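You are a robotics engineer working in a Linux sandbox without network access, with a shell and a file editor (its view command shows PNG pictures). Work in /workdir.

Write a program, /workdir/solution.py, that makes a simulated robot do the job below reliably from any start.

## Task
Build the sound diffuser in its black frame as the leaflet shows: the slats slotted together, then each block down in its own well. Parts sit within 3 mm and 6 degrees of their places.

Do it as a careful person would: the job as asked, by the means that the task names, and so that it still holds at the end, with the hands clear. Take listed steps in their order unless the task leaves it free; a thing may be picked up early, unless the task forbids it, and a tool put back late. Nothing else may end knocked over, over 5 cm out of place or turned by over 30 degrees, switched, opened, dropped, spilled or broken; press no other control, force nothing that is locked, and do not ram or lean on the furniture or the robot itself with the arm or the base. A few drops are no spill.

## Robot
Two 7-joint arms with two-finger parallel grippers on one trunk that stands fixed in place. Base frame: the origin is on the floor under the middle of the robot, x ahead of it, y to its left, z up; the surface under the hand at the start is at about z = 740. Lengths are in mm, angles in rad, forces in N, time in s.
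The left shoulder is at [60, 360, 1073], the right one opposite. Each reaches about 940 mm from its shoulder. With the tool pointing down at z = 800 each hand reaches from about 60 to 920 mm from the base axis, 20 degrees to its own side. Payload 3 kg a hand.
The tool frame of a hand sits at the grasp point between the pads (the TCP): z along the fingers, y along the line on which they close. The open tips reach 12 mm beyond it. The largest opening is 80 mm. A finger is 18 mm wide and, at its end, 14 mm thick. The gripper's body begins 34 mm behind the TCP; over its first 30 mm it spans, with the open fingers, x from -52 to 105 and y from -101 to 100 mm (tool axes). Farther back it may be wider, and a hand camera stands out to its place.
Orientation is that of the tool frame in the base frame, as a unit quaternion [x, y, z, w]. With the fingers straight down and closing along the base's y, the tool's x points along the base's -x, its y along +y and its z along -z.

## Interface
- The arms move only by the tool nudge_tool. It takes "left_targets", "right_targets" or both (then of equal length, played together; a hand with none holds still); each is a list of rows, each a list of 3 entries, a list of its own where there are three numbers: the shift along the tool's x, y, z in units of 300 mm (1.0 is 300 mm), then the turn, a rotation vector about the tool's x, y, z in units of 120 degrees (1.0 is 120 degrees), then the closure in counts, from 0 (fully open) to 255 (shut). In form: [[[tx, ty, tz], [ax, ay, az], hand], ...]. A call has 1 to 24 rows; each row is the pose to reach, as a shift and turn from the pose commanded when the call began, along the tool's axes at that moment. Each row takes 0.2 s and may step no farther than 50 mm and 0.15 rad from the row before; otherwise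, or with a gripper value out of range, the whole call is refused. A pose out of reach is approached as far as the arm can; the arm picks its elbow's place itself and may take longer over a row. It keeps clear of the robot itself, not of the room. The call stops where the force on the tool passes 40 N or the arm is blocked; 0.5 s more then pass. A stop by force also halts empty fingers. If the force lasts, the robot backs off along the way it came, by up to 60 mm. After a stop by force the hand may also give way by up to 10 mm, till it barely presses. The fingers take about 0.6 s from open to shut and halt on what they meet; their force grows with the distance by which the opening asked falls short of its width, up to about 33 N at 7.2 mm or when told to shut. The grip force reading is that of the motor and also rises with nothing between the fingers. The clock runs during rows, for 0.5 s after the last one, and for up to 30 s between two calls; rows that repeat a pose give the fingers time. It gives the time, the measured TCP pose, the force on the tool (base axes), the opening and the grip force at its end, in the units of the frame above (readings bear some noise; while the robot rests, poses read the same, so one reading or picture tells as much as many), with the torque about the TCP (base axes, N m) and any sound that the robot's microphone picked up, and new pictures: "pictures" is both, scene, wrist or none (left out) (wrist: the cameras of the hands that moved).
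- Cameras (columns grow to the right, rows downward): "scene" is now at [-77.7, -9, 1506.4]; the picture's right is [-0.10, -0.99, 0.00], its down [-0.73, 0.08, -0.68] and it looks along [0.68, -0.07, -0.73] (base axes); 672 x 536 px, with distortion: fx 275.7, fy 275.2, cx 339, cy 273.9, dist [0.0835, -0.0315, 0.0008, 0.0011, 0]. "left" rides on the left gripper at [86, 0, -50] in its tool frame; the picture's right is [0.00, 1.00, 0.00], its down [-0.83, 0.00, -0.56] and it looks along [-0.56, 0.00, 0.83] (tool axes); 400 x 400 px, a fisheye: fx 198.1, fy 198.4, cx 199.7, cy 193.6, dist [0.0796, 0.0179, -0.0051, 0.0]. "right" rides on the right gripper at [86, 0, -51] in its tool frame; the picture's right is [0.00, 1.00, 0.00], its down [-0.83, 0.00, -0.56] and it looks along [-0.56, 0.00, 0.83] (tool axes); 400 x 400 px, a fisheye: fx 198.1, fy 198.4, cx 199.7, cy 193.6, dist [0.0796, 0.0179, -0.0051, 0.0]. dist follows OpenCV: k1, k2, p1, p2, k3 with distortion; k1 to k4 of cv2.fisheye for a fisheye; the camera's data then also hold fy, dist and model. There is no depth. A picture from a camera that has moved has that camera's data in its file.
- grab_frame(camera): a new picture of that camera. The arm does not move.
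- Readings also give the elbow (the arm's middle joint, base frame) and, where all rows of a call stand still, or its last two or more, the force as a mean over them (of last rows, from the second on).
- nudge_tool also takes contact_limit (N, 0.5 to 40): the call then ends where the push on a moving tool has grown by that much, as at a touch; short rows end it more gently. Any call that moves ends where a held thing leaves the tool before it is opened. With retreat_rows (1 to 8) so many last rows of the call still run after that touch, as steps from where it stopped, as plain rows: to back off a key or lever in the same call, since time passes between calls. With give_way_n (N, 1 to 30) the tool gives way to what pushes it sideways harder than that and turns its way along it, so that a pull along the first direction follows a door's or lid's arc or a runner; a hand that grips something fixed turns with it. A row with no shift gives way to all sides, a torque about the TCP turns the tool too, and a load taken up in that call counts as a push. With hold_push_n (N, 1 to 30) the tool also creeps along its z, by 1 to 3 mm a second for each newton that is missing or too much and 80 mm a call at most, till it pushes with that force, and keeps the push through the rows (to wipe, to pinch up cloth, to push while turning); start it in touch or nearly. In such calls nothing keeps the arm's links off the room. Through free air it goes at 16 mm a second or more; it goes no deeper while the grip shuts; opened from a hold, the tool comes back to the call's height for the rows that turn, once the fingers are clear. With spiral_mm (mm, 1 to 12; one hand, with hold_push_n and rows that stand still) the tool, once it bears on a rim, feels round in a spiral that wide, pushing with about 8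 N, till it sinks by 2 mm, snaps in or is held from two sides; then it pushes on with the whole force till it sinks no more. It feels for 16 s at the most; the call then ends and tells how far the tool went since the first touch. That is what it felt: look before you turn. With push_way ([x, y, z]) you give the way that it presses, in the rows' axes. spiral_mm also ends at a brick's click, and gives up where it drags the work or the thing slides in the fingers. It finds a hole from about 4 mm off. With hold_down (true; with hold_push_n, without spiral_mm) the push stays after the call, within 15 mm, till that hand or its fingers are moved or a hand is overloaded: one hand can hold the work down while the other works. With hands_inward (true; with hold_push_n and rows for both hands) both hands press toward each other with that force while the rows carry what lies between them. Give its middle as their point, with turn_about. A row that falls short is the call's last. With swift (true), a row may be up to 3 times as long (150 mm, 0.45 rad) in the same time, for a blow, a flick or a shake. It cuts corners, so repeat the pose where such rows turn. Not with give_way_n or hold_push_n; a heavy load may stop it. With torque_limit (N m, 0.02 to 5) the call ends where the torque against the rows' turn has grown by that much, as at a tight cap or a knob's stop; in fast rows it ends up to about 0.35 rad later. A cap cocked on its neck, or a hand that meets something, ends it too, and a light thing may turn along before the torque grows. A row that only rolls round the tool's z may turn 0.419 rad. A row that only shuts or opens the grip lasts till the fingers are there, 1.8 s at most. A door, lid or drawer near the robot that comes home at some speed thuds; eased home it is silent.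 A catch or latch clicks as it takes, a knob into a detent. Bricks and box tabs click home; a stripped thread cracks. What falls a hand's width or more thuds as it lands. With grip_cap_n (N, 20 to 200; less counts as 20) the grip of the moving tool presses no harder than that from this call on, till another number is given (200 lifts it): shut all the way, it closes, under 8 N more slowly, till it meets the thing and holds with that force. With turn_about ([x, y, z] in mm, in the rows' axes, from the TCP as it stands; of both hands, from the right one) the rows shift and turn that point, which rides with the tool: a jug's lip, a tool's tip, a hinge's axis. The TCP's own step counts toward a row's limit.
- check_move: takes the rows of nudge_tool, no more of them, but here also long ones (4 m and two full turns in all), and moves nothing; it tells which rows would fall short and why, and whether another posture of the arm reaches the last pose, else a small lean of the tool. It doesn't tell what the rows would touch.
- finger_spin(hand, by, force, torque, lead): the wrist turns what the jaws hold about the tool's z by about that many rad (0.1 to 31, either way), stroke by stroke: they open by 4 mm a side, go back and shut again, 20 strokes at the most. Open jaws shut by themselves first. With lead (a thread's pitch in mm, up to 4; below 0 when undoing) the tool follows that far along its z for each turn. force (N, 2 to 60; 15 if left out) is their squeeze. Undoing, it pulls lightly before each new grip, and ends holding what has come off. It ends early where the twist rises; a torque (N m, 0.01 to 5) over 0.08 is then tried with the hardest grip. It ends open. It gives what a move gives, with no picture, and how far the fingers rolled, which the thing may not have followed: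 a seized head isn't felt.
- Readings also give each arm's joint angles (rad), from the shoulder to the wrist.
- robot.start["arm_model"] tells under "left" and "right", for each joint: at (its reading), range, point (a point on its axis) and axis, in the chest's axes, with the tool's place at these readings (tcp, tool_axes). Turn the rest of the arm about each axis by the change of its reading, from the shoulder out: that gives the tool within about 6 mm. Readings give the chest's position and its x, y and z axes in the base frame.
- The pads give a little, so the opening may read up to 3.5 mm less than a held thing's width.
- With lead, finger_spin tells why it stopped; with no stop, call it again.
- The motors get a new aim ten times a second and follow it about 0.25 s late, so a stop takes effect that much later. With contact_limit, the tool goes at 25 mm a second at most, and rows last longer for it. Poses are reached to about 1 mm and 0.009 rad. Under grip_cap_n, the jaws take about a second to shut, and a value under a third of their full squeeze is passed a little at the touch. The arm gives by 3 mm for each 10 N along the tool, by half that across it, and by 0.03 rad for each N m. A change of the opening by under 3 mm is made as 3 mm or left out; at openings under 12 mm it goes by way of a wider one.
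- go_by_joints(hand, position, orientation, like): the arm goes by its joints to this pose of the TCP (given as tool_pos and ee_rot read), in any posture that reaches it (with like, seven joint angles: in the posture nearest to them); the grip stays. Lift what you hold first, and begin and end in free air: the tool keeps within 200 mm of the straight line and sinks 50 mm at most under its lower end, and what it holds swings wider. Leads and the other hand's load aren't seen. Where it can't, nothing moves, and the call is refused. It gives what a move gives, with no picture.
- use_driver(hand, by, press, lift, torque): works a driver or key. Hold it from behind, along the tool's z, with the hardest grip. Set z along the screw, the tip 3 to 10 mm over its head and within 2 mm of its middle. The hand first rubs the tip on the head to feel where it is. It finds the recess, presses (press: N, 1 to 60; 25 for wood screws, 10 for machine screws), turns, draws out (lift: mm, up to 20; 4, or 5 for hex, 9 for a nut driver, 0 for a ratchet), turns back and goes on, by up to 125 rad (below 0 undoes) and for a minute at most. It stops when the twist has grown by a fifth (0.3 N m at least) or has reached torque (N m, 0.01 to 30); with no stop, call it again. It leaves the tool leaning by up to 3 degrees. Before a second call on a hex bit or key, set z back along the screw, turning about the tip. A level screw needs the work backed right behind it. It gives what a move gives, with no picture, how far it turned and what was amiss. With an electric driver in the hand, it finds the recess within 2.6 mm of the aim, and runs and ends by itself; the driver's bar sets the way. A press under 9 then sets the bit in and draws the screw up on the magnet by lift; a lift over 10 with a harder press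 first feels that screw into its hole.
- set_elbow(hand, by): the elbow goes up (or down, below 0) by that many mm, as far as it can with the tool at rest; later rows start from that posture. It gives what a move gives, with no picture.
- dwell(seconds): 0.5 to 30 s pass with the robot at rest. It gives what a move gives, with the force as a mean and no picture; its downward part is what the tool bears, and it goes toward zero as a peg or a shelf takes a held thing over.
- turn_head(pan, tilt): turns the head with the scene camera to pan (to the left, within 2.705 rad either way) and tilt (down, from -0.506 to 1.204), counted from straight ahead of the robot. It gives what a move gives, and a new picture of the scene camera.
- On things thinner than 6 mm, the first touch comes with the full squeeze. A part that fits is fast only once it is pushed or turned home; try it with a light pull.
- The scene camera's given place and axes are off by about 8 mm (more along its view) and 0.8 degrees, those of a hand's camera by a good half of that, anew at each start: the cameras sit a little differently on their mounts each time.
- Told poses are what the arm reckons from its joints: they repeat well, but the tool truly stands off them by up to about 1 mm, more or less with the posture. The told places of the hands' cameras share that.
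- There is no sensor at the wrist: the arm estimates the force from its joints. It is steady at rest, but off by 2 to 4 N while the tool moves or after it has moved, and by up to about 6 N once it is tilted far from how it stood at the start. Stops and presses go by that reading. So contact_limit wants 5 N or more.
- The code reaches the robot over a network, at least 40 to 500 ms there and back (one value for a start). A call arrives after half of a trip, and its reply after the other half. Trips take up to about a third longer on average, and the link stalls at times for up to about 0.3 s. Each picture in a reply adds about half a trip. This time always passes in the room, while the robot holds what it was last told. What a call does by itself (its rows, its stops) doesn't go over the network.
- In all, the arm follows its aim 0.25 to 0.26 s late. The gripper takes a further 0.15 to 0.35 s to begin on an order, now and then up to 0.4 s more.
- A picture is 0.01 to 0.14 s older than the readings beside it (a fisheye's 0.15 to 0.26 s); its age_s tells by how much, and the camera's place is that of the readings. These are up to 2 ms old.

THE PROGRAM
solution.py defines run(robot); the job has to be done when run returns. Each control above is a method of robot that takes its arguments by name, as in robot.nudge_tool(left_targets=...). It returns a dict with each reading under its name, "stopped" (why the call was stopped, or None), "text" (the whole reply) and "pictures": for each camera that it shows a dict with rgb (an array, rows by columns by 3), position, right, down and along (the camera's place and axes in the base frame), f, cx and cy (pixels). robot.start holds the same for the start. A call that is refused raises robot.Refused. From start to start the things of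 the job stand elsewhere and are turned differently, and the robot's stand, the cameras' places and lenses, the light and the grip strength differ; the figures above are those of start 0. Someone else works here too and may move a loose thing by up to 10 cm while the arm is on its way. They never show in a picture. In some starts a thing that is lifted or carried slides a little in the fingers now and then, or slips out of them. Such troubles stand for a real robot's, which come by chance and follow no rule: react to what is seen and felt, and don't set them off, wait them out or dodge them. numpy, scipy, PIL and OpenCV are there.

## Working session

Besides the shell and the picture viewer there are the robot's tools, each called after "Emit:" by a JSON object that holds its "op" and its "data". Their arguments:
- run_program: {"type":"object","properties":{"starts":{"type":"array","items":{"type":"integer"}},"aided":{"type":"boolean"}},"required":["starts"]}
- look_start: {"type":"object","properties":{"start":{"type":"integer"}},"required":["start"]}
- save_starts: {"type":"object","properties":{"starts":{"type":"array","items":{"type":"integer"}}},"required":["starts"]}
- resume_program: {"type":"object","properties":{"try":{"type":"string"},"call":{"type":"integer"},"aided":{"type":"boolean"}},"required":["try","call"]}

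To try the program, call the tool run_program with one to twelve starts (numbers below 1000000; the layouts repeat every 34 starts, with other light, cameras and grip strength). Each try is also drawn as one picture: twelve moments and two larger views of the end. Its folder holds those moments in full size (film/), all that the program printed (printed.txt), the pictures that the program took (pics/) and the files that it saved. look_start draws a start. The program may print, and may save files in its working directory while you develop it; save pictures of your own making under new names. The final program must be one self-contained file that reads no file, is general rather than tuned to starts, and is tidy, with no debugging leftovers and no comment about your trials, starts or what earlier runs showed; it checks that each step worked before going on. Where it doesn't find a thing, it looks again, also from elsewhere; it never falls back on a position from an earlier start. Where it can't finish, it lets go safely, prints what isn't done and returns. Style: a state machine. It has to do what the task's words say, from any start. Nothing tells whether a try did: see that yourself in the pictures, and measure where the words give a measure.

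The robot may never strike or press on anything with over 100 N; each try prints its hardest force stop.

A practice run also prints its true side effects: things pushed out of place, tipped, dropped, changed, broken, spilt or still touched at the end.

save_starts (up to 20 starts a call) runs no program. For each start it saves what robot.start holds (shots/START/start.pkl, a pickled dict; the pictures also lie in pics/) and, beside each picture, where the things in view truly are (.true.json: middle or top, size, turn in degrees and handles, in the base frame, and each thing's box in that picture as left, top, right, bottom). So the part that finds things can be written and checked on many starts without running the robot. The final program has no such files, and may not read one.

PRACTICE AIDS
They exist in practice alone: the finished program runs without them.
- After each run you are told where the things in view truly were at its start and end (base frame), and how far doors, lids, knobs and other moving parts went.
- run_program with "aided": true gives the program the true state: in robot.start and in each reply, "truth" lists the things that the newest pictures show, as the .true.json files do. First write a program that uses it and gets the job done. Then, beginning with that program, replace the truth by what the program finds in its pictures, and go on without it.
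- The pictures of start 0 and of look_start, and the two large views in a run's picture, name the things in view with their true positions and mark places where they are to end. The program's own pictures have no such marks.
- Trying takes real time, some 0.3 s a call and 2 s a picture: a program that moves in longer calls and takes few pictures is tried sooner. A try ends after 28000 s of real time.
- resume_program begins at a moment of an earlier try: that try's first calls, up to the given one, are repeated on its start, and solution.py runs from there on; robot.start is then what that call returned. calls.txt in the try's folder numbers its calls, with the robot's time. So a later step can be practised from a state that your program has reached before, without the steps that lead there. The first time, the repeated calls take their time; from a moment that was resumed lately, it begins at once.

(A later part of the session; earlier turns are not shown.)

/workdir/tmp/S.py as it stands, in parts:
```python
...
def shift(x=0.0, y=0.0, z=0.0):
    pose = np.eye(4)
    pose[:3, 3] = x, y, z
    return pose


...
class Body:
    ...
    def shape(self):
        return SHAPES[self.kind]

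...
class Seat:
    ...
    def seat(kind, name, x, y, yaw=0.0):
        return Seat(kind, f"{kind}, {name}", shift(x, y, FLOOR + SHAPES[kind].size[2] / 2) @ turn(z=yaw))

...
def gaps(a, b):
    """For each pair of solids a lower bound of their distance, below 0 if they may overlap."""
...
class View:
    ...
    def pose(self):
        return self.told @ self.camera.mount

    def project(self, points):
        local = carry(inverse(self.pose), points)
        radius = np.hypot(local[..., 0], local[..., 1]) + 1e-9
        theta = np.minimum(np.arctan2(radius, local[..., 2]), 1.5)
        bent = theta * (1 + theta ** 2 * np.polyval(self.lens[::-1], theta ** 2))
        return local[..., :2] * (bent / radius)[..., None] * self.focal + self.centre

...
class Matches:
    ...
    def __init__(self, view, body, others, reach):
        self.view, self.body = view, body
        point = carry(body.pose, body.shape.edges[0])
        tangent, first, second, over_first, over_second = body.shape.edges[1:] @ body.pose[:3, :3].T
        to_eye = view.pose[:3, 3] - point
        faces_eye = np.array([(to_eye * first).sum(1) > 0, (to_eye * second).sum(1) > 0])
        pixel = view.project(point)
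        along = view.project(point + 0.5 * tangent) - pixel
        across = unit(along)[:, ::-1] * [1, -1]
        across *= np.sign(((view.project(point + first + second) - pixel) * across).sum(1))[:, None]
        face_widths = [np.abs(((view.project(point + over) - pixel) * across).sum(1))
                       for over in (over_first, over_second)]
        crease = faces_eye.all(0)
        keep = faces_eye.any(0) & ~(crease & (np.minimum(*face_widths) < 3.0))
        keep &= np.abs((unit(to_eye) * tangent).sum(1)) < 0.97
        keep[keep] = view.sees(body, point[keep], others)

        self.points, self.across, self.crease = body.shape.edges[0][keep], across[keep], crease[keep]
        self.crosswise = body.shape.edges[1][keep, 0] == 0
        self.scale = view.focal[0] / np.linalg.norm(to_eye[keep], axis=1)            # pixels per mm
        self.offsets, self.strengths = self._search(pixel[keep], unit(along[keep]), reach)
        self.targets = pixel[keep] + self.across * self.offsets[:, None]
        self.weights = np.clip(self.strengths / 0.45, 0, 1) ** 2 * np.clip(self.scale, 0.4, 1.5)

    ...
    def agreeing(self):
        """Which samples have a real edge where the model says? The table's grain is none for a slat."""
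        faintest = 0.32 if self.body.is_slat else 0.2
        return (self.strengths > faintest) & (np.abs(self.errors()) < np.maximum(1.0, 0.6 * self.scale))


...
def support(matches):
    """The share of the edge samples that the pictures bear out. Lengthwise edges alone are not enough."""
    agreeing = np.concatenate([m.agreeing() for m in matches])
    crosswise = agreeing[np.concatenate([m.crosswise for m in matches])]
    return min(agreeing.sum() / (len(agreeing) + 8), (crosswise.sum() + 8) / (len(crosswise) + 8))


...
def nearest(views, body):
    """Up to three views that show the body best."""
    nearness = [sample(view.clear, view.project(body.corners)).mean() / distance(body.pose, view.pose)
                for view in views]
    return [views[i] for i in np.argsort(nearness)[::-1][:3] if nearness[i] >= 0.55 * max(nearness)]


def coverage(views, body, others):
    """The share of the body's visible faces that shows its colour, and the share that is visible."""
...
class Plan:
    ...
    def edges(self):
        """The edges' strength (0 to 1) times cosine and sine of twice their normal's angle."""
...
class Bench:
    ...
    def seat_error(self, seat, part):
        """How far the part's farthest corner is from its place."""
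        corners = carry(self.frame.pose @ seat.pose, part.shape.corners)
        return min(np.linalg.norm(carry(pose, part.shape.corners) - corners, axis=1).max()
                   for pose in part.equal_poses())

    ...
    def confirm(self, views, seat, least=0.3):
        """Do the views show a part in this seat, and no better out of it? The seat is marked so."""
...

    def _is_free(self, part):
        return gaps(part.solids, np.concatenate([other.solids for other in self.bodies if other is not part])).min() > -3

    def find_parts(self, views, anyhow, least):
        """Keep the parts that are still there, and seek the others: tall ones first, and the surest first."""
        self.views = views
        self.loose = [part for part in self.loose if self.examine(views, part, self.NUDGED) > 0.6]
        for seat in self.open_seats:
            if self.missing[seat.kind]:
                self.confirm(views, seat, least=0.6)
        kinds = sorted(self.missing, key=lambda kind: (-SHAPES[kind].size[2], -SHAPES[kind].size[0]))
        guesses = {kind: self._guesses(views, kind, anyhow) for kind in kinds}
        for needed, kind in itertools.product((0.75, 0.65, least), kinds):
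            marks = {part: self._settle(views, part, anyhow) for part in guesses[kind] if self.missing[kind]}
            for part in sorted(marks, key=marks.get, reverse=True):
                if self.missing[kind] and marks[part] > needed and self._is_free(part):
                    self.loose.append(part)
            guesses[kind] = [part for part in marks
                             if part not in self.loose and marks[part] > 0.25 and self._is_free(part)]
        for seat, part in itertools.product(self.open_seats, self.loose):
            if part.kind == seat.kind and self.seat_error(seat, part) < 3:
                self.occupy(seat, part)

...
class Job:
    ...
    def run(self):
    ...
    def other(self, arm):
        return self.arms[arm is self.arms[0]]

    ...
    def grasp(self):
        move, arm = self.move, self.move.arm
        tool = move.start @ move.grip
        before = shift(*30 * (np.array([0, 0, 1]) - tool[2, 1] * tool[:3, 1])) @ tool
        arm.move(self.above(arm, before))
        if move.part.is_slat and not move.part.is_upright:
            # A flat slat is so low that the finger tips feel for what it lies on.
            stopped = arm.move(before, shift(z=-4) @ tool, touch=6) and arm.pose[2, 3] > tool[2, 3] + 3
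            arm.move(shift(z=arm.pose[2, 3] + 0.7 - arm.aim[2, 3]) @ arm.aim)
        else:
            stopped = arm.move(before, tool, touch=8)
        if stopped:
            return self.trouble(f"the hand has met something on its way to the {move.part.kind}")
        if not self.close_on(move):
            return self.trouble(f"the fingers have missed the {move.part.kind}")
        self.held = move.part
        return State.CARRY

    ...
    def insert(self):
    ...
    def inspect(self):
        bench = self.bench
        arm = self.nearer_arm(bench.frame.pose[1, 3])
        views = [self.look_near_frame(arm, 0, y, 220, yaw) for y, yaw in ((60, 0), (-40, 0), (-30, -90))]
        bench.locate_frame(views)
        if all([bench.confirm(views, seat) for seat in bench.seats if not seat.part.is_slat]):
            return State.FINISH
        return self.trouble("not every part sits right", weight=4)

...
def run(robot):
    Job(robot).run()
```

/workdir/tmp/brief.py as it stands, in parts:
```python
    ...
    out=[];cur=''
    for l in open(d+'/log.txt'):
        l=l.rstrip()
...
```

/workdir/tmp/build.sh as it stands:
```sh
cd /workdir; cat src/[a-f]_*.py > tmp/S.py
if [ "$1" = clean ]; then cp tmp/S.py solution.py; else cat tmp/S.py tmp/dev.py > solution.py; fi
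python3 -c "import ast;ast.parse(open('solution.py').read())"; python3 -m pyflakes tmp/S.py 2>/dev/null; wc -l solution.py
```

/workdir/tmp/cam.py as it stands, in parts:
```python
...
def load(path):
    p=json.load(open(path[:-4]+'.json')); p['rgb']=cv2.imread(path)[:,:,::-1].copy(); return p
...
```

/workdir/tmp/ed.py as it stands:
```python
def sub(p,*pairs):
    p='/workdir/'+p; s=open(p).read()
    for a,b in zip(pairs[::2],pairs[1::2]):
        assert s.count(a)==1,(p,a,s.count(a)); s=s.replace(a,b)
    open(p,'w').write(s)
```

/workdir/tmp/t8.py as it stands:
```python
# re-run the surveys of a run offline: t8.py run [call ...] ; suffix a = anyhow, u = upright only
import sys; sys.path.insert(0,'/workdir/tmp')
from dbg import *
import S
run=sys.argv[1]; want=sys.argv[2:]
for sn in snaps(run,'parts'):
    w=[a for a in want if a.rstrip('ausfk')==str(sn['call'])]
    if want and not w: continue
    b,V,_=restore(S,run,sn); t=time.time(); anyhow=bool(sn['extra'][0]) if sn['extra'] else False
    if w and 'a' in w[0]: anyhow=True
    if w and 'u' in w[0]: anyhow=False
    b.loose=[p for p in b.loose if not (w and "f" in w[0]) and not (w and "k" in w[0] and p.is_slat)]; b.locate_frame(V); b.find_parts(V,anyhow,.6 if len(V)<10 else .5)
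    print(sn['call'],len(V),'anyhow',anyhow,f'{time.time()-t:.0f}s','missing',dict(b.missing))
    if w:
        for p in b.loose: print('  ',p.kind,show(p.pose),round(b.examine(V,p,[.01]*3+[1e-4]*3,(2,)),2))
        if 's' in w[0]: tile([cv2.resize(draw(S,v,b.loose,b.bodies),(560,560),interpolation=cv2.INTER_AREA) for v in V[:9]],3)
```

View /workdir/tmp/t.png

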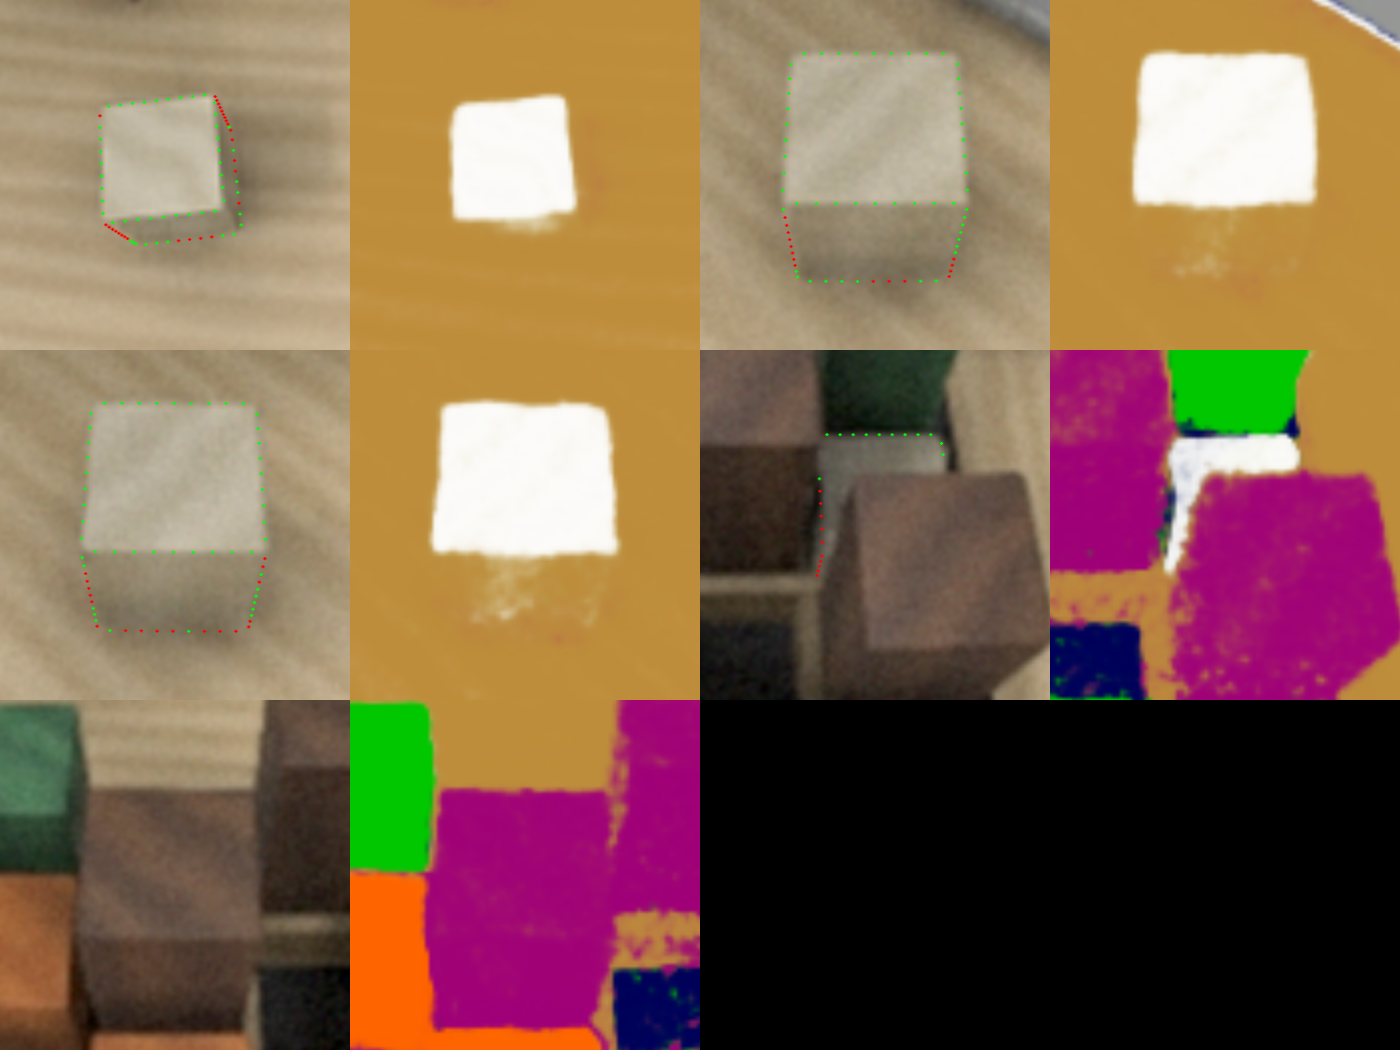

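```bash
cd /workdir && python3 - <<'E'
import sys; sys.path.insert(0,'tmp')
from ed import sub
sub('src/b_vision.py','''        self.crosswise = body.shape.edges[1][keep, 0] == 0
''','''        self.crosswise = body.shape.edges[1][keep, 0] == 0
        # The sides of a white block fade into its shadow, so its top has the most say.
        on_top = np.maximum(first, second)[keep, 2] > 0.5
        self.votes = np.where(on_top | (body.shape.colour != "white"), 1, 0.4)
''','''    agreeing = np.concatenate([m.agreeing() for m in matches])
    crosswise = agreeing[np.concatenate([m.crosswise for m in matches])]
    return min(agreeing.sum() / (len(agreeing) + 8), (crosswise.sum() + 8) / (len(crosswise) + 8))''',
'''    votes, agreeing, crosswise = np.hstack([(m.votes, m.agreeing(), m.crosswise) for m in matches])
    return min(votes @ agreeing / (votes.sum() + 6), (votes @ (agreeing * crosswise) + 8) / (votes @ crosswise + 8))''')
sub('src/d_bench.py','''    def _is_free(self, part):
        return gaps(part.solids, np.concatenate([other.solids for other in self.bodies if other is not part])).min() > -3
''','''    def _is_new(self, views, part):
        """Is there room for this guess, and is it more than a known part at another depth?"""
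        view = nearest(views, part)[0]
        known = [view.project(other.pose[:3, 3]) for other in self.seated + self.loose if other.kind == part.kind]
        return (gaps(part.solids, np.concatenate([other.solids for other in self.bodies])).min() > -3
                and all(np.linalg.norm(pixel - view.project(part.pose[:3, 3])) > 7 for pixel in known))
''','''marks[part] > needed and self._is_free(part):''','marks[part] > needed and self._is_new(views, part):',
'''            guesses[kind] = [part for part in marks
                             if part not in self.loose and marks[part] > 0.25 and self._is_free(part)]
''','''            guesses[kind] = [part for part in marks if marks[part] > 0.25 and self._is_new(views, part)]
''','''self.seat_error(seat, part) < 3:
                self.occupy''','''self.seat_error(seat, part) < 5:
                self.occupy''')
sub('src/f_job.py','''((60, 0), (-40, 0), (-30, -90))]''','((0, 0), (-10, -90), (-120, -90))]',
'''        if all([bench.confirm(views, seat) for seat in bench.seats if not seat.part.is_slat]):
''','''        in_sight = [seat for seat in bench.seats
                    if not seat.part.is_slat and coverage(views, seat.part, bench.bodies)[1] > 0.15]
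        if all([bench.confirm(views, seat) for seat in in_sight]):
''')
E
sh tmp/build.sh; python3 tmp/t8.py runs/010_start2 771ak | grep -v "  brown\|  green\|  orange" & python3 tmp/t8.py runs/010_start7 21f 370ak | grep -v "  brown\|  green\|  orange" > tmp/o2.txt; wait; cat tmp/o2.txt
```

```text
1635 solution.py
771 8 anyhow True 39s missing {}
   white block [ 612.67 -328.62  764.19] [-0.83 -0.66 -0.16] 0.91
   white block [ 462.29 -166.36  761.22] [ 0.04 -0.19 69.13] 0.89
   white block [ 682.56 -328.    764.43] [ 1.38 -0.05  0.75] 0.9
   white block [ 466.84 -241.12  760.65] [-0.49 -0.04  0.33] 0.87
   short slat [696.14 303.73 757.43] [-6.19 -0.44 90.19] 0.84
   short slat [431.64 301.27 746.28] [90.    0.    0.78] 0.78
21 6 anyhow False 14s missing {}
   white block [ 605.62 -475.11  765.32] [-0.01 -0.01  0.23] 0.93
   white block [ 675.67 -475.16  763.35] [-0.   -0.    0.03] 0.89
   white block [ 538.68 -305.57  761.38] [ 0.   -0.   61.06] 0.84
   long slat [733.71 153.4  757.98] [-0.01  0.01 90.29] 0.83
   long slat [770.59 153.55 755.42] [-0.01 -0.   90.22] 0.78
   short slat [697.84 153.66 757.93] [ 0.01 -0.   90.32] 0.86
   short slat [662.27 153.62 756.16] [-0.    0.   90.24] 0.83
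   short slat [626.02 153.37 757.37] [-0.    0.   90.17] 0.77
   white block [ 439.93 -339.9   762.11] [-0.   0.   9.1] 0.7
   short slat [590.06 153.32 756.61] [ 0.02  0.   90.17] 0.73
370 8 anyhow True 29s missing {}
   white block [ 605.19 -475.37  764.03] [-1.03 -0.35 -0.02] 0.89
   white block [ 674.87 -475.17  764.36] [-0.54  0.41 -0.4 ] 0.89
   white block [ 538.61 -305.19  760.39] [-0.44  0.34 59.93] 0.87
   white block [ 439.59 -339.72  758.6 ] [-0.3   2.28  8.56] 0.7
   short slat [480.73 118.61 753.99] [-0.01 -0.   -0.23] 0.9
   short slat [700.58 153.26 755.92] [-6.58  0.1  90.1 ] 0.65
```

```bash
cd /workdir && python3 - <<'E'
import sys; sys.path.insert(0,'tmp')
from ed import sub
sub('src/f_job.py','''shift(z=-4) @ tool, touch=6) and arm.pose[2, 3] > tool[2, 3] + 3''','''shift(z=-8) @ tool, touch=6) and arm.pose[2, 3] > tool[2, 3] + 6''')
E
sh tmp/build.sh
```

```text
1635 solution.py
```

Emit:
{"op": "run_program", "data": {"starts": [2,7,10,3,4,5]}}

```text
start 2: the program ran to its end; ended at 1066 s after 411 calls; force stops 1, the hardest at 40 N; side effects: none; picture: runs/011_start2/film.png
truly, at the start (base frame, mm): long slat middle [734.0, 305.0, 758.0], turned -90.0 degrees; long slat middle [770.0, 305.0, 758.0], turned -90.0 degrees; short slat middle [590.0, 305.0, 758.0], turned -90.0 degrees; short slat middle [626.0, 305.0, 758.0], turned -90.0 degrees; short slat middle [662.0, 305.0, 758.0], turned -90.0 degrees; short slat middle [698.0, 305.0, 758.0], turned -90.0 degrees; white wooden block middle [612.0, -330.0, 766.0], turned -90.0 degrees; white wooden block middle [467.0, -242.0, 762.0], turned -180.0 degrees; white wooden block middle [462.0, -167.0, 762.0], turned -110.0 degrees; white wooden block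 middle [682.0, -330.0, 766.0], turned -90.0 degrees; orange wooden block middle [682.0, -260.0, 776.0], turned -90.0 degrees; orange wooden block middle [682.0, -190.0, 776.0], turned -90.0 degrees; orange wooden block middle [752.0, -330.0, 776.0], turned -90.0 degrees; orange wooden block middle [752.0, -260.0, 776.0], turned -90.0 degrees; green wooden block middle [752.0, -190.0, 786.0], turned -90.0 degrees; green wooden block middle [822.0, -330.0, 786.0], turned -90.0 degrees
truly, at the end (base frame, mm): long slat middle [682.0, 10.0, 772.0], turned -90.0 degrees; long slat middle [637.0, 10.0, 772.0], turned -90.0 degrees; short slat middle [659.0, 77.0, 772.0], turned 0.0 degrees; short slat middle [659.0, 33.0, 772.0], turned 0.0 degrees; short slat middle [659.0, -13.0, 772.0], turned 0.0 degrees; short slat middle [659.0, -57.0, 772.0], turned 0.0 degrees; white wooden block middle [658.0, -80.0, 780.0], turned -90.0 degrees; white wooden block middle [703.0, 54.0, 780.0], turned 180.0 degrees; white wooden block middle [614.0, 100.0, 780.0], turned -90.0 degrees; white wooden block middle [614.0, 9.0, 780.0], turned -90.0 degrees; orange wooden block middle [704.0, -35.0, 790.0], turned -90.0 degrees; orange wooden block middle [659.0, 100.0, 790.0], turned -90.0 degrees; orange wooden block middle [615.0, 55.0, 790.0], turned -90.0 degrees; orange wooden block middle [614.0, -80.0, 790.0], turned -90.0 degrees; green wooden block middle [704.0, 99.0, 800.0], turned -90.0 degrees; green wooden block middle [704.0, -80.0, 800.0], turned -90.0 degrees
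Trouble: the long slat does not sit right.
Trouble: the left arm was held up: stopped in row 1 (left hand): the force on the tool passed its limit at 40 N (the readings are from after the stop); the commanded pose is now the measured one.
Trouble: the left arm was held up: it fell short.
Trouble: the left arm was held up: it fell short.
The diffuser is built.

start 7: the program ran to its end; ended at 1086 s after 426 calls; force stops 0; side effects: none; picture: runs/011_start7/film.png
truly, at the start (base frame, mm): long slat middle [734.0, 155.0, 758.0], turned -90.0 degrees; long slat middle [770.0, 155.0, 758.0], turned -90.0 degrees; short slat middle [590.0, 155.0, 758.0], turned -90.0 degrees; short slat middle [626.0, 155.0, 758.0], turned -90.0 degrees; short slat middle [662.0, 155.0, 758.0], turned -90.0 degrees; short slat middle [698.0, 155.0, 758.0], turned -90.0 degrees; white wooden block middle [605.0, -475.0, 766.0], turned -90.0 degrees; white wooden block middle [441.0, -340.0, 762.0], turned 98.0 degrees; white wooden block middle [539.0, -305.0, 762.0], turned 151.0 degrees; white wooden block middle [675.0, -475.0, 766.0], turned -90.0 degrees; orange wooden block middle [675.0, -405.0, 776.0], turned -90.0 degrees; orange wooden block middle [675.0, -335.0, 776.0], turned -90.0 degrees; orange wooden block middle [745.0, -475.0, 776.0], turned -90.0 degrees; orange wooden block middle [745.0, -405.0, 776.0], turned -90.0 degrees; green wooden block middle [745.0, -335.0, 786.0], turned -90.0 degrees; green wooden block middle [815.0, -475.0, 786.0], turned -90.0 degrees
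truly, at the end (base frame, mm): long slat middle [682.0, -140.0, 772.0], turned -90.0 degrees; long slat middle [637.0, -140.0, 772.0], turned -90.0 degrees; short slat middle [660.0, -72.0, 772.0], turned 0.0 degrees; short slat middle [660.0, -117.0, 772.0], turned -180.0 degrees; short slat middle [660.0, -162.0, 772.0], turned 0.0 degrees; short slat middle [660.0, -207.0, 772.0], turned -180.0 degrees; white wooden block middle [659.0, -229.0, 780.0], turned -90.0 degrees; white wooden block middle [704.0, -95.0, 780.0], turned 90.0 degrees; white wooden block middle [615.0, -50.0, 780.0], turned 180.0 degrees; white wooden block middle [615.0, -140.0, 780.0], turned -90.0 degrees; orange wooden block middle [705.0, -185.0, 790.0], turned -90.0 degrees; orange wooden block middle [659.0, -49.0, 790.0], turned -90.0 degrees; orange wooden block middle [615.0, -95.0, 790.0], turned -90.0 degrees; orange wooden block middle [615.0, -230.0, 790.0], turned -90.0 degrees; green wooden block middle [704.0, -49.0, 800.0], turned -90.0 degrees; green wooden block middle [660.0, -185.0, 800.0], turned -90.0 degrees
Trouble: the long slat does not sit right.
Trouble: the hand has met something on its way to the white block.
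Trouble: the frame is not where it was.
Trouble: the left arm was held up: it fell short.
Trouble: the left arm was held up: it fell short.
Trouble: the left arm was held up: it fell short.
The diffuser is built.

start 10: the program ran to its end; ended at 1023 s after 422 calls; force stops 0; side effects: none; picture: runs/011_start10/film.png
truly, at the start (base frame, mm): long slat middle [784.0, 205.0, 758.0], turned -90.0 degrees; long slat middle [820.0, 205.0, 758.0], turned -90.0 degrees; short slat middle [640.0, 205.0, 758.0], turned -90.0 degrees; short slat middle [676.0, 205.0, 758.0], turned -90.0 degrees; short slat middle [712.0, 205.0, 758.0], turned -90.0 degrees; short slat middle [748.0, 205.0, 758.0], turned -90.0 degrees; white wooden block middle [655.0, -425.0, 766.0], turned -90.0 degrees; white wooden block middle [559.0, -281.0, 762.0], turned 113.0 degrees; white wooden block middle [484.0, -292.0, 762.0], turned -59.0 degrees; white wooden block middle [725.0, -425.0, 766.0], turned -90.0 degrees; orange wooden block middle [725.0, -355.0, 776.0], turned -90.0 degrees; orange wooden block middle [725.0, -285.0, 776.0], turned -90.0 degrees; orange wooden block middle [795.0, -425.0, 776.0], turned -90.0 degrees; orange wooden block middle [795.0, -355.0, 776.0], turned -90.0 degrees; green wooden block middle [795.0, -285.0, 786.0], turned -90.0 degrees; green wooden block middle [865.0, -425.0, 786.0], turned -90.0 degrees
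truly, at the end (base frame, mm): long slat middle [733.0, -90.0, 772.0], turned -90.0 degrees; short slat middle [710.0, -22.0, 772.0], turned -180.0 degrees; short slat middle [710.0, -68.0, 772.0], turned 0.0 degrees; short slat middle [710.0, -112.0, 772.0], turned 180.0 degrees; short slat middle [710.0, -157.0, 772.0], turned -180.0 degrees; white wooden block middle [755.0, -46.0, 780.0], turned -90.0 degrees; white wooden block middle [710.0, -179.0, 780.0], turned 90.0 degrees; white wooden block middle [665.0, 0.0, 780.0], turned -90.0 degrees; white wooden block middle [665.0, -90.0, 780.0], turned -90.0 degrees; orange wooden block middle [754.0, -135.0, 790.0], turned -90.0 degrees; orange wooden block middle [711.0, 0.0, 790.0], turned -90.0 degrees; orange wooden block middle [665.0, -44.0, 790.0], turned -90.0 degrees; orange wooden block middle [665.0, -180.0, 790.0], turned -90.0 degrees; green wooden block middle [756.0, 1.0, 800.0], turned -90.0 degrees; green wooden block middle [755.0, -179.0, 800.0], turned -90.0 degrees; green wooden block middle [710.0, -135.0, 800.0], turned -90.0 degrees
Trouble: something has been moved.
Trouble: the left arm was held up: it fell short.
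Trouble: the left arm was held up: it fell short.
Trouble: the hand has met something on its way to the white block.
Trouble: the green block does not sit right.
The diffuser is built.

start 3: the program ran to its end; ended at 302 s after 93 calls; force stops 0; side effects: none; picture: runs/011_start3/film.png
truly, at the start (base frame, mm): long slat middle [734.0, 355.0, 758.0], turned -90.0 degrees; long slat middle [770.0, 355.0, 758.0], turned -90.0 degrees; short slat middle [590.0, 355.0, 758.0], turned -90.0 degrees; short slat middle [626.0, 355.0, 758.0], turned -90.0 degrees; short slat middle [662.0, 355.0, 758.0], turned -90.0 degrees; short slat middle [698.0, 355.0, 758.0], turned -90.0 degrees; white wooden block middle [612.0, -267.0, 766.0], turned -92.0 degrees; white wooden block middle [506.0, -155.0, 762.0], turned 33.0 degrees; white wooden block middle [527.0, -67.0, 762.0], turned -15.0 degrees; white wooden block middle [682.0, -269.0, 766.0], turned -92.0 degrees; orange wooden block middle [684.0, -199.0, 776.0], turned -92.0 degrees; orange wooden block middle [686.0, -129.0, 776.0], turned -92.0 degrees; orange wooden block middle [752.0, -271.0, 776.0], turned -92.0 degrees; orange wooden block middle [754.0, -201.0, 776.0], turned -92.0 degrees; green wooden block middle [756.0, -131.0, 786.0], turned -92.0 degrees; green wooden block middle [822.0, -273.0, 786.0], turned -92.0 degrees
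truly, at the end (base frame, mm): long slat middle [683.0, 59.0, 772.0], turned -90.0 degrees; long slat middle [562.0, 560.0, 754.0], turned 0.0 degrees; short slat middle [590.0, 355.0, 758.0], turned -90.0 degrees; short slat middle [626.0, 355.0, 758.0], turned -90.0 degrees; short slat middle [662.0, 355.0, 758.0], turned -90.0 degrees; short slat middle [698.0, 355.0, 758.0], turned -90.0 degrees; white wooden block middle [612.0, -267.0, 766.0], turned -92.0 degrees; white wooden block middle [506.0, -155.0, 762.0], turned 33.0 degrees; white wooden block middle [527.0, -67.0, 762.0], turned -15.0 degrees; white wooden block middle [682.0, -269.0, 766.0], turned -92.0 degrees; orange wooden block middle [684.0, -199.0, 776.0], turned -92.0 degrees; orange wooden block middle [686.0, -129.0, 776.0], turned -92.0 degrees; orange wooden block middle [752.0, -271.0, 776.0], turned -92.0 degrees; orange wooden block middle [754.0, -201.0, 776.0], turned -92.0 degrees; green wooden block middle [756.0, -131.0, 786.0], turned -92.0 degrees; green wooden block middle [822.0, -273.0, 786.0], turned -92.0 degrees
Trouble: the left arm was held up: it fell short.
Trouble: the left arm was held up: it fell short.
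Trouble: no way is seen to place a long slat.
Not done: long slat, row 2; short slat, column 1; short slat, column 2; short slat, column 3; short slat, column 4; white block, row 1, column 2; white block, row 2, column 5; white block, row 3, column 1; white block, row 3, column 3; orange block, row 1, column 4; orange block, row 2, column 1; orange block, row 3, column 2; orange block, row 3, column 5; green block, row 1, column 1; green block, row 1, column 5; green block, row 2, column 4; brown block, row 1, column 3; brown block, row 2, column 2; brown block, row 3, column 4.

start 4: the program ran to its end; ended at 529 s after 146 calls; force stops 0; side effects: none; picture: runs/011_start4/film.png
truly, at the start (base frame, mm): long slat middle [684.0, 255.0, 758.0], turned -90.0 degrees; long slat middle [720.0, 255.0, 758.0], turned -90.0 degrees; short slat middle [540.0, 255.0, 758.0], turned -90.0 degrees; short slat middle [576.0, 255.0, 758.0], turned -90.0 degrees; short slat middle [612.0, 255.0, 758.0], turned -90.0 degrees; short slat middle [648.0, 255.0, 758.0], turned -90.0 degrees; white wooden block middle [551.0, -361.0, 766.0], turned -94.0 degrees; white wooden block middle [556.0, -291.0, 766.0], turned -94.0 degrees; white wooden block middle [452.0, -310.0, 762.0], turned -56.0 degrees; white wooden block middle [621.0, -366.0, 766.0], turned -94.0 degrees; orange wooden block middle [626.0, -296.0, 776.0], turned -94.0 degrees; orange wooden block middle [630.0, -226.0, 776.0], turned -94.0 degrees; orange wooden block middle [691.0, -371.0, 776.0], turned -94.0 degrees; orange wooden block middle [695.0, -301.0, 776.0], turned -94.0 degrees; green wooden block middle [700.0, -231.0, 786.0], turned -94.0 degrees; green wooden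 block middle [760.0, -376.0, 786.0], turned -94.0 degrees
truly, at the end (base frame, mm): long slat middle [633.0, -40.0, 772.0], turned -90.0 degrees; long slat middle [588.0, -40.0, 772.0], turned -90.0 degrees; short slat middle [610.0, 27.0, 772.0], turned -180.0 degrees; short slat middle [576.0, 255.0, 758.0], turned -90.0 degrees; short slat middle [611.0, -17.0, 772.0], turned 0.0 degrees; short slat middle [611.0, -63.0, 772.0], turned -180.0 degrees; white wooden block middle [551.0, -361.0, 766.0], turned -94.0 degrees; white wooden block middle [556.0, -291.0, 766.0], turned -94.0 degrees; white wooden block middle [452.0, -310.0, 762.0], turned -56.0 degrees; white wooden block middle [621.0, -366.0, 766.0], turned -94.0 degrees; orange wooden block middle [626.0, -296.0, 776.0], turned -94.0 degrees; orange wooden block middle [630.0, -226.0, 776.0], turned -94.0 degrees; orange wooden block middle [691.0, -371.0, 776.0], turned -94.0 degrees; orange wooden block middle [695.0, -301.0, 776.0], turned -94.0 degrees; green wooden block middle [700.0, -231.0, 786.0], turned -94.0 degrees; green wooden block middle [760.0, -376.0, 786.0], turned -94.0 degrees
Trouble: no way is seen to place a short slat.
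Trouble: no way is seen to place a short slat.
Not done: short slat, column 4; white block, row 1, column 2; white block, row 2, column 5; white block, row 3, column 1; white block, row 3, column 3; orange block, row 1, column 4; orange block, row 2, column 1; orange block, row 3, column 2; orange block, row 3, column 5; green block, row 1, column 1; green block, row 1, column 5; green block, row 2, column 4; brown block, row 1, column 3; brown block, row 2, column 2; brown block, row 3, column 4.

start 5: the program ran to its end; ended at 920 s after 396 calls; force stops 0; side effects: none; picture: runs/011_start5/film.png
truly, at the start (base frame, mm): long slat middle [684.0, 355.0, 758.0], turned -90.0 degrees; long slat middle [720.0, 355.0, 758.0], turned -90.0 degrees; short slat middle [540.0, 355.0, 758.0], turned -90.0 degrees; short slat middle [576.0, 355.0, 758.0], turned -90.0 degrees; short slat middle [612.0, 355.0, 758.0], turned -90.0 degrees; short slat middle [648.0, 355.0, 758.0], turned -90.0 degrees; white wooden block middle [555.0, -275.0, 766.0], turned -90.0 degrees; white wooden block middle [483.0, -85.0, 762.0], turned 4.0 degrees; white wooden block middle [402.0, -139.0, 762.0], turned 99.0 degrees; white wooden block middle [625.0, -275.0, 766.0], turned -90.0 degrees; orange wooden block middle [625.0, -205.0, 776.0], turned -90.0 degrees; orange wooden block middle [625.0, -135.0, 776.0], turned -90.0 degrees; orange wooden block middle [695.0, -275.0, 776.0], turned -90.0 degrees; orange wooden block middle [695.0, -205.0, 776.0], turned -90.0 degrees; green wooden block middle [695.0, -135.0, 786.0], turned -90.0 degrees; green wooden block middle [765.0, -275.0, 786.0], turned -90.0 degrees
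truly, at the end (base frame, mm): long slat middle [633.0, 61.0, 772.0], turned -90.0 degrees; long slat middle [588.0, 61.0, 772.0], turned -90.0 degrees; short slat middle [611.0, 128.0, 772.0], turned 0.0 degrees; short slat middle [611.0, 83.0, 772.0], turned 180.0 degrees; short slat middle [611.0, 38.0, 772.0], turned -180.0 degrees; short slat middle [611.0, -7.0, 772.0], turned 180.0 degrees; white wooden block middle [656.0, 105.0, 780.0], turned -90.0 degrees; white wooden block middle [566.0, 151.0, 780.0], turned 0.0 degrees; white wooden block middle [611.0, -29.0, 780.0], turned 90.0 degrees; white wooden block middle [565.0, 61.0, 780.0], turned -90.0 degrees; orange wooden block middle [656.0, 15.0, 790.0], turned -90.0 degrees; orange wooden block middle [610.0, 151.0, 790.0], turned -90.0 degrees; orange wooden block middle [565.0, 106.0, 790.0], turned -90.0 degrees; orange wooden block middle [565.0, -29.0, 790.0], turned -90.0 degrees; green wooden block middle [655.0, 151.0, 800.0], turned -90.0 degrees; green wooden block middle [656.0, -30.0, 800.0], turned -90.0 degrees
Trouble: the part has slipped from the fingers.
Trouble: the part has slipped from the fingers.
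The diffuser is built.
```

```bash
cd /workdir; cat > tmp/trb.py <<'E'
# log context before each trouble: trb.py [-n lines] run...
import sys,glob,pickle,re
a=sys.argv[1:]; n=4
if a[0].startswith('-'): n=int(a.pop(0)[1:])
for r in a:
  for d in sorted(glob.glob('runs/'+r)):
    L=open(d+'/log.txt').read().split('\n'); print('#####',d)
    for i,l in enumerate(L):
        if l.startswith('!!!'):
            last=[x for x in L[:i] if x.startswith('==')][-1:]
            for x in last+L[max(i-n,0):i+1]: print(re.sub(r' +',' ',x)[:210].replace('-0. ','0 ').replace('0. ','0 '))
            print()
E
python3 tmp/trb.py -4 011_start2 011_start7 011_start10
```

```text
##### runs/011_start2
== left long slat, row 1 from [732.5 303.6 757.8][ 0 0 90.3] to [682. 10.5 772.8][ 0 0 90.3] grip [0 0 9.][ 0 0 180.] cost 0.4 open 25.0
#46 t140 CHECK
 frame 0.84 [659.3 9.1 739.9][0.1 0 0.1]
 examine long slat 0.74 moved [-0.2 0 0 ][ 0 0 -0.]
 examine long slat 0.85 moved [-0.7 0 -1.9][ 0 -0.5 0 ]
!!! TROUBLE the long slat does not sit right

== left long slat, row 2 from [768.8 304. 757.3][0 0 90.1] to [636.4 9.2 771.5][ 0 0.1 90.2] grip [0 0 9.][ 0 0 180.] cost 0.5 open 25.0
#57 t172 APPROACH
 examine long slat 0.94 moved [ 0.4 -0.4 -0.7][0 0 0.]
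#58 t177 GRASP
 touch 8 free short of end [-0.1 0 -0.1] F [1.7, 0.6, 2.7] T [0.08, 0.14, 0.06]
!!! TROUBLE the left arm was held up: stopped in row 1 (left hand): the force on the tool passed its limit at 40 N (the readings are from after the stop); the commanded pose is now the measured one

== left short slat, column 2 from [625.1 303.4 756.9][ 0 0 -89.9] to [659.1 31.8 771.5][-0.1 0 0.1] grip [0 0 9.][ 0 0 0.] cost 0.8 open 25.0
 grip 0.71 part moved in tool [-1.1 -0.3 -0.1][0 1.1 0 ]
 frame 0.72 [658.9 9.4 739.2][ 0 -0.1 0.3]
#124 t374 INSERT
 touch 14 free short of end [-0.3 -0.5 7. ] F [0.1, 2.4, 4.9] T [-0.31, 0.39, 0.05]
!!! TROUBLE the left arm was held up: it fell short

== left short slat, column 2 from [625.1 303.4 756.9][ 0 0 -89.9] to [659.1 31.8 771.5][-0.1 0 0.1] grip [0 0 9.][ 0 0 0.] cost 0.8 open 25.0
 touch 14 free short of end [-0.3 -0.5 7. ] F [0.1, 2.4, 4.9] T [-0.31, 0.39, 0.05]
!!! TROUBLE the left arm was held up: it fell short
#127 t382 RECOVER
#127 t382 CARRY
!!! TROUBLE the left arm was held up: it fell short

##### runs/011_start7
== left long slat, row 2 from [770.5 153.7 756.3][0 0 90.1] to [ 638.1 -141.1 772.5][ 0.1 0 89.9] grip [0 0 9.][ 0 0 180.] cost 0.8 open 25.0
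#63 t178 CHECK
 frame 0.81 [ 660.4 -141.2 740 ][0 -0.1 0 ]
 examine long slat 0.83 moved [ 0.2 0 0 ][0 0 -0.]
 examine long slat 0.94 moved [-0.3 0.1 -2. ][-0.2 0.5 0 ]
!!! TROUBLE the long slat does not sit right

== right white block, row 3, column 3 from [ 674.8 -475.6 765. ][0 0 0.1] to [ 614.7 -140.6 779.1][ 0 -0.1 -0.2] grip [ 0 0 21.2][ 0 5. 90.] cost 1.4 open 58.0
#181 t474 APPROACH
 examine white block 0.87 moved [ 0.4 1.2 -0.9][ 0 0 0.3]
#182 t479 GRASP
 touch 8 STOP short of end [ 0.4 -0.4 5.9] F [-0.3, -0.3, 0.1] T [-0.04, 0.02, 0.13]
!!! TROUBLE the hand has met something on its way to the white block

== right white block, row 3, column 3 from [ 674.8 -475.2 765.4][ 0 0 0.8] to [ 615.1 -141.1 780.4][-0.1 0 0.1] grip [ 0 0 20.5][ 0 0 90.] cost 1.9 open 49.0
#202 t549 ALIGN
 touch 8 free short of end [ 0.3 -0.2 1.5] F [-0.3, 0.0, -1.1] T [0.01, -0.11, 0.05]
 grip 0.8 part moved in tool [ 0 -0.1 -0.1][0 0 0.]
 frame 0.43 [ 659.4 -140.6 740 ][ 0 0 -0.2]
!!! TROUBLE the frame is not where it was

== left brown block, row 3, column 4 from [838.3 73.4 793.4][-0.1 -0.1 -0.5] to [ 615.3 -186.5 809. ][-0.1 0 0.1] grip [ 0 0 44.9][ 0 -20 0.] cost 3.0 open 58.0
 grip 0.78 part moved in tool [ 1.9 0.1 -0.7][ 0.1 -1.4 0 ]
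 frame 0.77 [ 660.9 -140.8 738.3][-0.1 -0.1 0.2]
#385 t973 INSERT
 touch 8 free short of end [0.2 0.6 0.1] F [-2.2, 2.8, 0.2] T [-0.4, -0.29, 0.03]
!!! TROUBLE the left arm was held up: it fell short

== left brown block, row 3, column 4 from [838.3 73.4 793.4][-0.1 -0.1 -0.5] to [ 615.3 -186.5 809. ][-0.1 0 0.1] grip [ 0 0 44.9][ 0 -20 0.] cost 3.0 open 58.0
 touch 8 free short of end [0.2 0.6 0.1] F [-2.2, 2.8, 0.2] T [-0.4, -0.29, 0.03]
!!! TROUBLE the left arm was held up: it fell short
#388 t979 RECOVER
#388 t979 CARRY
!!! TROUBLE the left arm was held up: it fell short

== left brown block, row 3, column 4 from [838.3 73.4 793.4][-0.1 -0.1 -0.5] to [ 615.3 -186.5 809. ][-0.1 0 0.1] grip [ 0 0 44.9][ 0 -20 0.] cost 3.0 open 58.0
 touch 6 free short of end [ 0.2 0.1 -0.6] F [-2.1, 3.7, 0.6] T [-0.57, -0.22, 0.08]
#394 t995 RELEASE
#396 t998 RECOVER
#396 t998 SURVEY
!!! TROUBLE the left arm was held up: it fell short

##### runs/011_start10
== left short slat, column 3 from [711.1 204.5 756.4][ 0 0 -90.2] to [ 708.5 -112.1 771.4][ 0 -0.1 -0.2] grip [ 0 0 10.9][ 0 -15. 0.] cost 2.6 open 25.0
#94 t234 PLAN
== left short slat, column 3 from [711.1 204.5 756.4][ 0 0 -90.2] to [ 708.5 -112.1 771.4][ 0 -0.1 -0.2] grip [ 0 0 10.9][ 0 -15. 0.] cost 2.6 open 25.0
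#95 t234 APPROACH
 examine short slat 0.43 moved [-0.8 -2.2 -0.1][ 0 0 -3.2]
!!! TROUBLE something has been moved

== left short slat, column 4 from [743. 204.8 757.6][ 0 0 89.4] to [ 709.1 -156.6 771.2][ 0.1 0.1 -0.1] grip [ 0 0 11.9][ 0 30 180.] cost 4.3 open 25.0
 grip 0.86 part moved in tool [ 0.4 -0.2 0.4][ 0.1 -0.5 0 ]
 frame 0.67 [709.7 -89.4 739.7][0 0 -0.]
#133 t357 INSERT
 touch 14 free short of end [ 1.1 -0.4 2.9] F [1.4, 0.8, 3.7] T [0.0, -0.31, -0.07]
!!! TROUBLE the left arm was held up: it fell short

== left short slat, column 4 from [743. 204.8 757.6][ 0 0 89.4] to [ 709.1 -156.6 771.2][ 0.1 0.1 -0.1] grip [ 0 0 11.9][ 0 30 180.] cost 4.3 open 25.0
 touch 14 free short of end [ 1.1 -0.4 2.9] F [1.4, 0.8, 3.7] T [0.0, -0.31, -0.07]
!!! TROUBLE the left arm was held up: it fell short
#136 t365 RECOVER
#136 t365 CARRY
!!! TROUBLE the left arm was held up: it fell short

== right white block, row 2, column 5 from [ 725.4 -424. 764.8][ 0 0 -0.6] to [ 710.5 -179.8 779.9][0 0 0.1] grip [ 0 0 20.5][ 0 0 90.] cost 0.9 open 58.0
#190 t516 APPROACH
 examine white block 0.85 moved [-0.4 -0.1 -0.3][ 0 0 1.]
#191 t520 GRASP
 touch 8 STOP short of end [ 0.6 -0.1 4.9] F [-0.8, 1.1, 4.3] T [-0.21, -0.02, 0.0]
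!!! TROUBLE the hand has met something on its way to the white block

== right green block, row 1, column 1 from [ 796.1 -283.6 784. ][ 0 -0.1 0.2] to [755. 0.5 799.8][ 0 -0.1 0.2] grip [ 0 0 33.2][ 0 5. 180.] cost 1.3 open 58.0
#326 t816 CHECK
 frame 0.7 [710.9 -89.5 739.6][-0.1 0 0 ]
 examine green block 0.66 moved [ 0.1 0.4 0 ][0 0 0.1]
 examine green block 0.79 moved [ 0 0.3 -2.6][ 0.5 -0.9 -0.6]
!!! TROUBLE the green block does not sit right
```

```bash
cd /workdir && cat > tmp/calls.py <<'E'
# calls.py run first last : short text of calls (1-based)
import sys,pickle,glob,numpy as np,re
np.set_printoptions(suppress=True,precision=1,linewidth=200)
d=glob.glob('runs/'+sys.argv[1])[0]; st,C=pickle.load(open(d+'/calls.pkl','rb'))
for i in range(int(sys.argv[2]),int(sys.argv[3])+1):
    n,k,o=C[i-1]; h='left' if 'left_targets' in k or k.get('hand')=='left' else 'right'; r=k.get(h+'_targets')
    a=f"{len(r)} rows to {np.array(r[-1][0])*300}{np.array(r[-1][1])*120} g{r[-1][2]} lim{k.get('contact_limit')}" if r else ''
    if isinstance(o,str) or n=='check_move': print(i,n,h,a,o if isinstance(o,str) else o['text'][:400]); continue
    print(i,n,h,a,'->',o[h+'_tool_pos'],'F',o[h+'_contact_force'],'T',o[h+'_torque'],'w',o[h+'_gripper_width'],'J',np.array(o[h+'_joint angles']).round(2).tolist(),'|',o['stopped'],'|',' '.join(l for l in o['text'].split('\n') if not re.match(r'(left|right)_|time_s|chest|head',l))[:260])
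E
python3 tmp/calls.py 011_start2 59 62; python3 tmp/calls.py 011_start2 126 128;  python3 tmp/calls.py 011_start7 388 389; python3 tmp/trb.py -3 011_start3 011_start4
```

```text
59 nudge_tool left 1 rows to [ 0.3  0.5 -0.1][ 0.1  0.  -0.1] g175 limNone -> [769.7, 304.5, 880.6] F [-1.0, 1.3, -2.1] T [-0.2, -0.1, -0.12] w 25.6 J [0.13, 0.72, -0.07, 1.52, 0.06, 0.91, -1.52] | None | left joints allow a turn about the tool's z of: [2.443, -4.014]
60 nudge_tool left 4 rows to [ -0.   -0.  115.4][0. 0. 0.] g175 lim8 -> [769.1, 304.4, 765.5] F [1.7, 0.6, 2.7] T [0.08, 0.14, 0.06] w 25.6 J [0.14, 0.92, -0.08, 1.48, 0.09, 0.74, -1.54] | None | left joints allow a turn about the tool's z of: [2.443, -4.014]
61 nudge_tool left 2 rows to [0. 0. 0.][0. 0. 0.] g255 limNone -> [769.1, 304.5, 766.0] F [0.5, 0.2, 3.8] T [0.06, 0.09, 0.05] w 4.3 J [0.14, 0.92, -0.08, 1.48, 0.09, 0.74, -1.54] | stopped in row 1 (left hand): the force on the tool passed its limit at 40 N (the readings are from after the stop); the commanded pose is now the measured one | left joints allow a turn about the tool's z of: [2.443, -4.014] stops so far: 1, the hardest at 40 N stopped in row 1 (left hand): the force on the tool passed its limit at 40 N (the readings are from after the stop); the commanded pose is now the measured one
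62 nudge_tool left 2 rows to [0. 0. 0.][0. 0. 0.] g175 limNone -> [769.0, 304.5, 765.9] F [1.0, 0.0, 1.8] T [0.08, 0.07, 0.03] w 25.6 J [0.14, 0.92, -0.08, 1.48, 0.09, 0.74, -1.54] | None | left joints allow a turn about the tool's z of: [2.443, -4.014] stops so far: 1, the hardest at 40 N
126 nudge_tool left 21 rows to [ 3.6  0.  29.3][ 0.   4.9 -0. ] g255 lim14 -> [655.1, 33.1, 795.1] F [0.1, 2.4, 4.9] T [-0.31, 0.39, 0.05] w 4.3 J [0.24, 0.79, 0.3, 1.68, -0.36, 0.69, 0.73] | None | left joints allow a turn about the tool's z of: [4.712, -2.094] stops so far: 1, the hardest at 40 N
127 nudge_tool left 4 rows to [ 0.5  0.  11. ][0. 0. 0.] g255 lim22 -> [656.5, 33.2, 794.3] F [-3.0, 4.3, 21.1] T [-0.33, 0.46, 0.08] w 4.3 J [0.24, 0.8, 0.29, 1.68, -0.36, 0.68, 0.73] | None | left joints allow a turn about the tool's z of: [4.712, -2.094] stops so far: 1, the hardest at 40 N
128 nudge_tool left 4 rows to [ -3.9  -0.4 -97.6][-0. -0.  0.] g255 limNone -> [654.7, 33.6, 880.8] F [-2.0, -1.1, -2.1] T [0.13, -0.22, -0.23] w 4.3 J [0.21, 0.63, 0.33, 1.72, -0.3, 0.8, 0.69] | None | left joints allow a turn about the tool's z of: [4.712, -2.094] stops so far: 1, the hardest at 40 N
388 nudge_tool left 8 rows to [ 6.4 -0.1 22.1][0. 0. 0.] g255 lim22 -> [620.4, -184.7, 866.7] F [-0.8, 6.3, 17.5] T [-0.15, 0.18, -0.1] w 38.0 J [0.7, 0.89, 0.14, 1.31, -0.44, 0.79, 1.06] | None | left joints allow a turn about the tool's z of: [4.887, -1.396]
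389 nudge_tool left 5 rows to [ -32.2   -0.4 -111.5][ 0. -0. -0.] g255 limNone -> [618.4, -185.2, 970.1] F [-1.5, 3.3, 0.4] T [-0.48, -0.22, -0.11] w 38.0 J [0.69, 0.74, 0.17, 1.29, -0.39, 0.95, 1.01] | None | left joints allow a turn about the tool's z of: [4.887, -1.396]
##### runs/011_start3
== left long slat, row 2 from [771.8 355. 755.4][0 0 89.8] to [638.6 60.9 772.3][ 0.1 0 89.7] grip [0 0 9.][ 0 0 180.] cost 0.5 open 25.0
 frame 0.82 [660.4 60.1 740.2][0 -0.2 -0.2]
#56 t149 INSERT
 touch 14 free short of end [0.8 0.5 1. ] F [-0.4, -0.5, 1.7] T [-0.2, 0.11, 0.07]
!!! TROUBLE the left arm was held up: it fell short

== left long slat, row 2 from [771.8 355. 755.4][0 0 89.8] to [638.6 60.9 772.3][ 0.1 0 89.7] grip [0 0 9.][ 0 0 180.] cost 0.5 open 25.0
!!! TROUBLE the left arm was held up: it fell short
#59 t155 RECOVER
#59 t155 CARRY
!!! TROUBLE the left arm was held up: it fell short

== left long slat, row 2 from [771.8 355. 755.4][0 0 89.8] to [638.6 60.9 772.3][ 0.1 0 89.7] grip [0 0 9.][ 0 0 180.] cost 0.5 open 25.0
 missing {'long slat': 1}
 cpu 77
#91 t269 PLAN
!!! TROUBLE no way is seen to place a long slat

##### runs/011_start4
== left short slat, column 3 from [648.1 256.7 757.5][ 0 0 90.1] to [610.8 -61.3 771.8][0.1 0 0.1] grip [0 0 9.][ 0 0 180.] cost 0.8 open 25.0
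 examine short slat 0.88 moved [-0.1 0 0 ][ 0 0 -0.]
 examine short slat 0.88 moved [-0.3 0.1 2.3][ 0.8 0.2 0 ]
#123 t394 PLAN
!!! TROUBLE no way is seen to place a short slat

== left short slat, column 3 from [648.1 256.7 757.5][ 0 0 90.1] to [610.8 -61.3 771.8][0.1 0 0.1] grip [0 0 9.][ 0 0 180.] cost 0.8 open 25.0
 missing {}
 cpu 64
#145 t496 PLAN
!!! TROUBLE no way is seen to place a short slat
```

```bash
cd /workdir && python3 tmp/brief.py runs/011_start4 | cut -c1-200; grep "check" runs/011_start4/log.txt | sed -E 's/[0-9.]+/N/g' | sort | uniq -c | sort -rn | head -8 | cut -c1-330; python3 - <<'E'
import pickle,glob,re,collections
c=collections.Counter()
for f in glob.glob('runs/01*/calls.pkl'):
    for n,k,o in pickle.load(open(f,'rb'))[1]:
        if not isinstance(o,str) and n!='check_move':
            for l in o['text'].split('\n'):
                if not re.match(r'(left|right)_|time_s|chest|head|left joints|right joints|stops so',l): c[re.sub(r'-?[\d.]+','N',l)[:200]]+=1
for k,v in c.most_common(20): print(v,k)
E
```

```text
runs/011_start4
 f.85 f.22 SURVEY f.66 miss{short slat: 1} f.79 miss{}
#33 L aside brn l-0 y180: e.84 g.75 e.92
#48 L long slat r 1 l-0 y180: e.88 g.83 f.86 g.90 f.78 end[ 0. -0.3 -0.1] f.84 e.83 e.87
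#63 L long slat r 2 l-0 y180: e.93 g.87 f.83 g.87 f.78 end[0.7 0. 0.1] f.8 e.83 e.9
#78 L short slat c 1 l-0 y180: e.91 g.85 f.7 g.81 f.5 end[ 0.2 -0.7 0.7] f.67 e.79 e.75
#93 L short slat c 2 l-0 y0: e.92 g.77 f.75 g.86 f.61 end[ 0.6 0.3 -0.2] f.71 e.83 e.9
#108 L short slat c 3 l-0 y180: e.88 g.83 f.67 g.83 f.52 end[ 0.6 -0.3 1.2] f.66 e.88 e.88 
   #123 !!! TROUBLE no way is seen to place a short slat SURVEY f.61 miss{short slat: 1} f.69 miss{} 
   #145 !!! TROUBLE no way is seen to place a short slat
173 stopped in row N (left hand): the force on the tool changed by as much as was asked; the commanded pose now lies on the row's line, as far along as the tool got
85 stopped in row N (right hand): the force on the tool changed by as much as was asked; the commanded pose now lies on the row's line, as far along as the tool got
2 stopped in row N (right hand): the held thing left the tool; the commanded pose is now the measured one
1 stopped in row N (left hand): the force on the tool passed its limit at N N (the readings are from after the stop); the commanded pose is now the measured one
```

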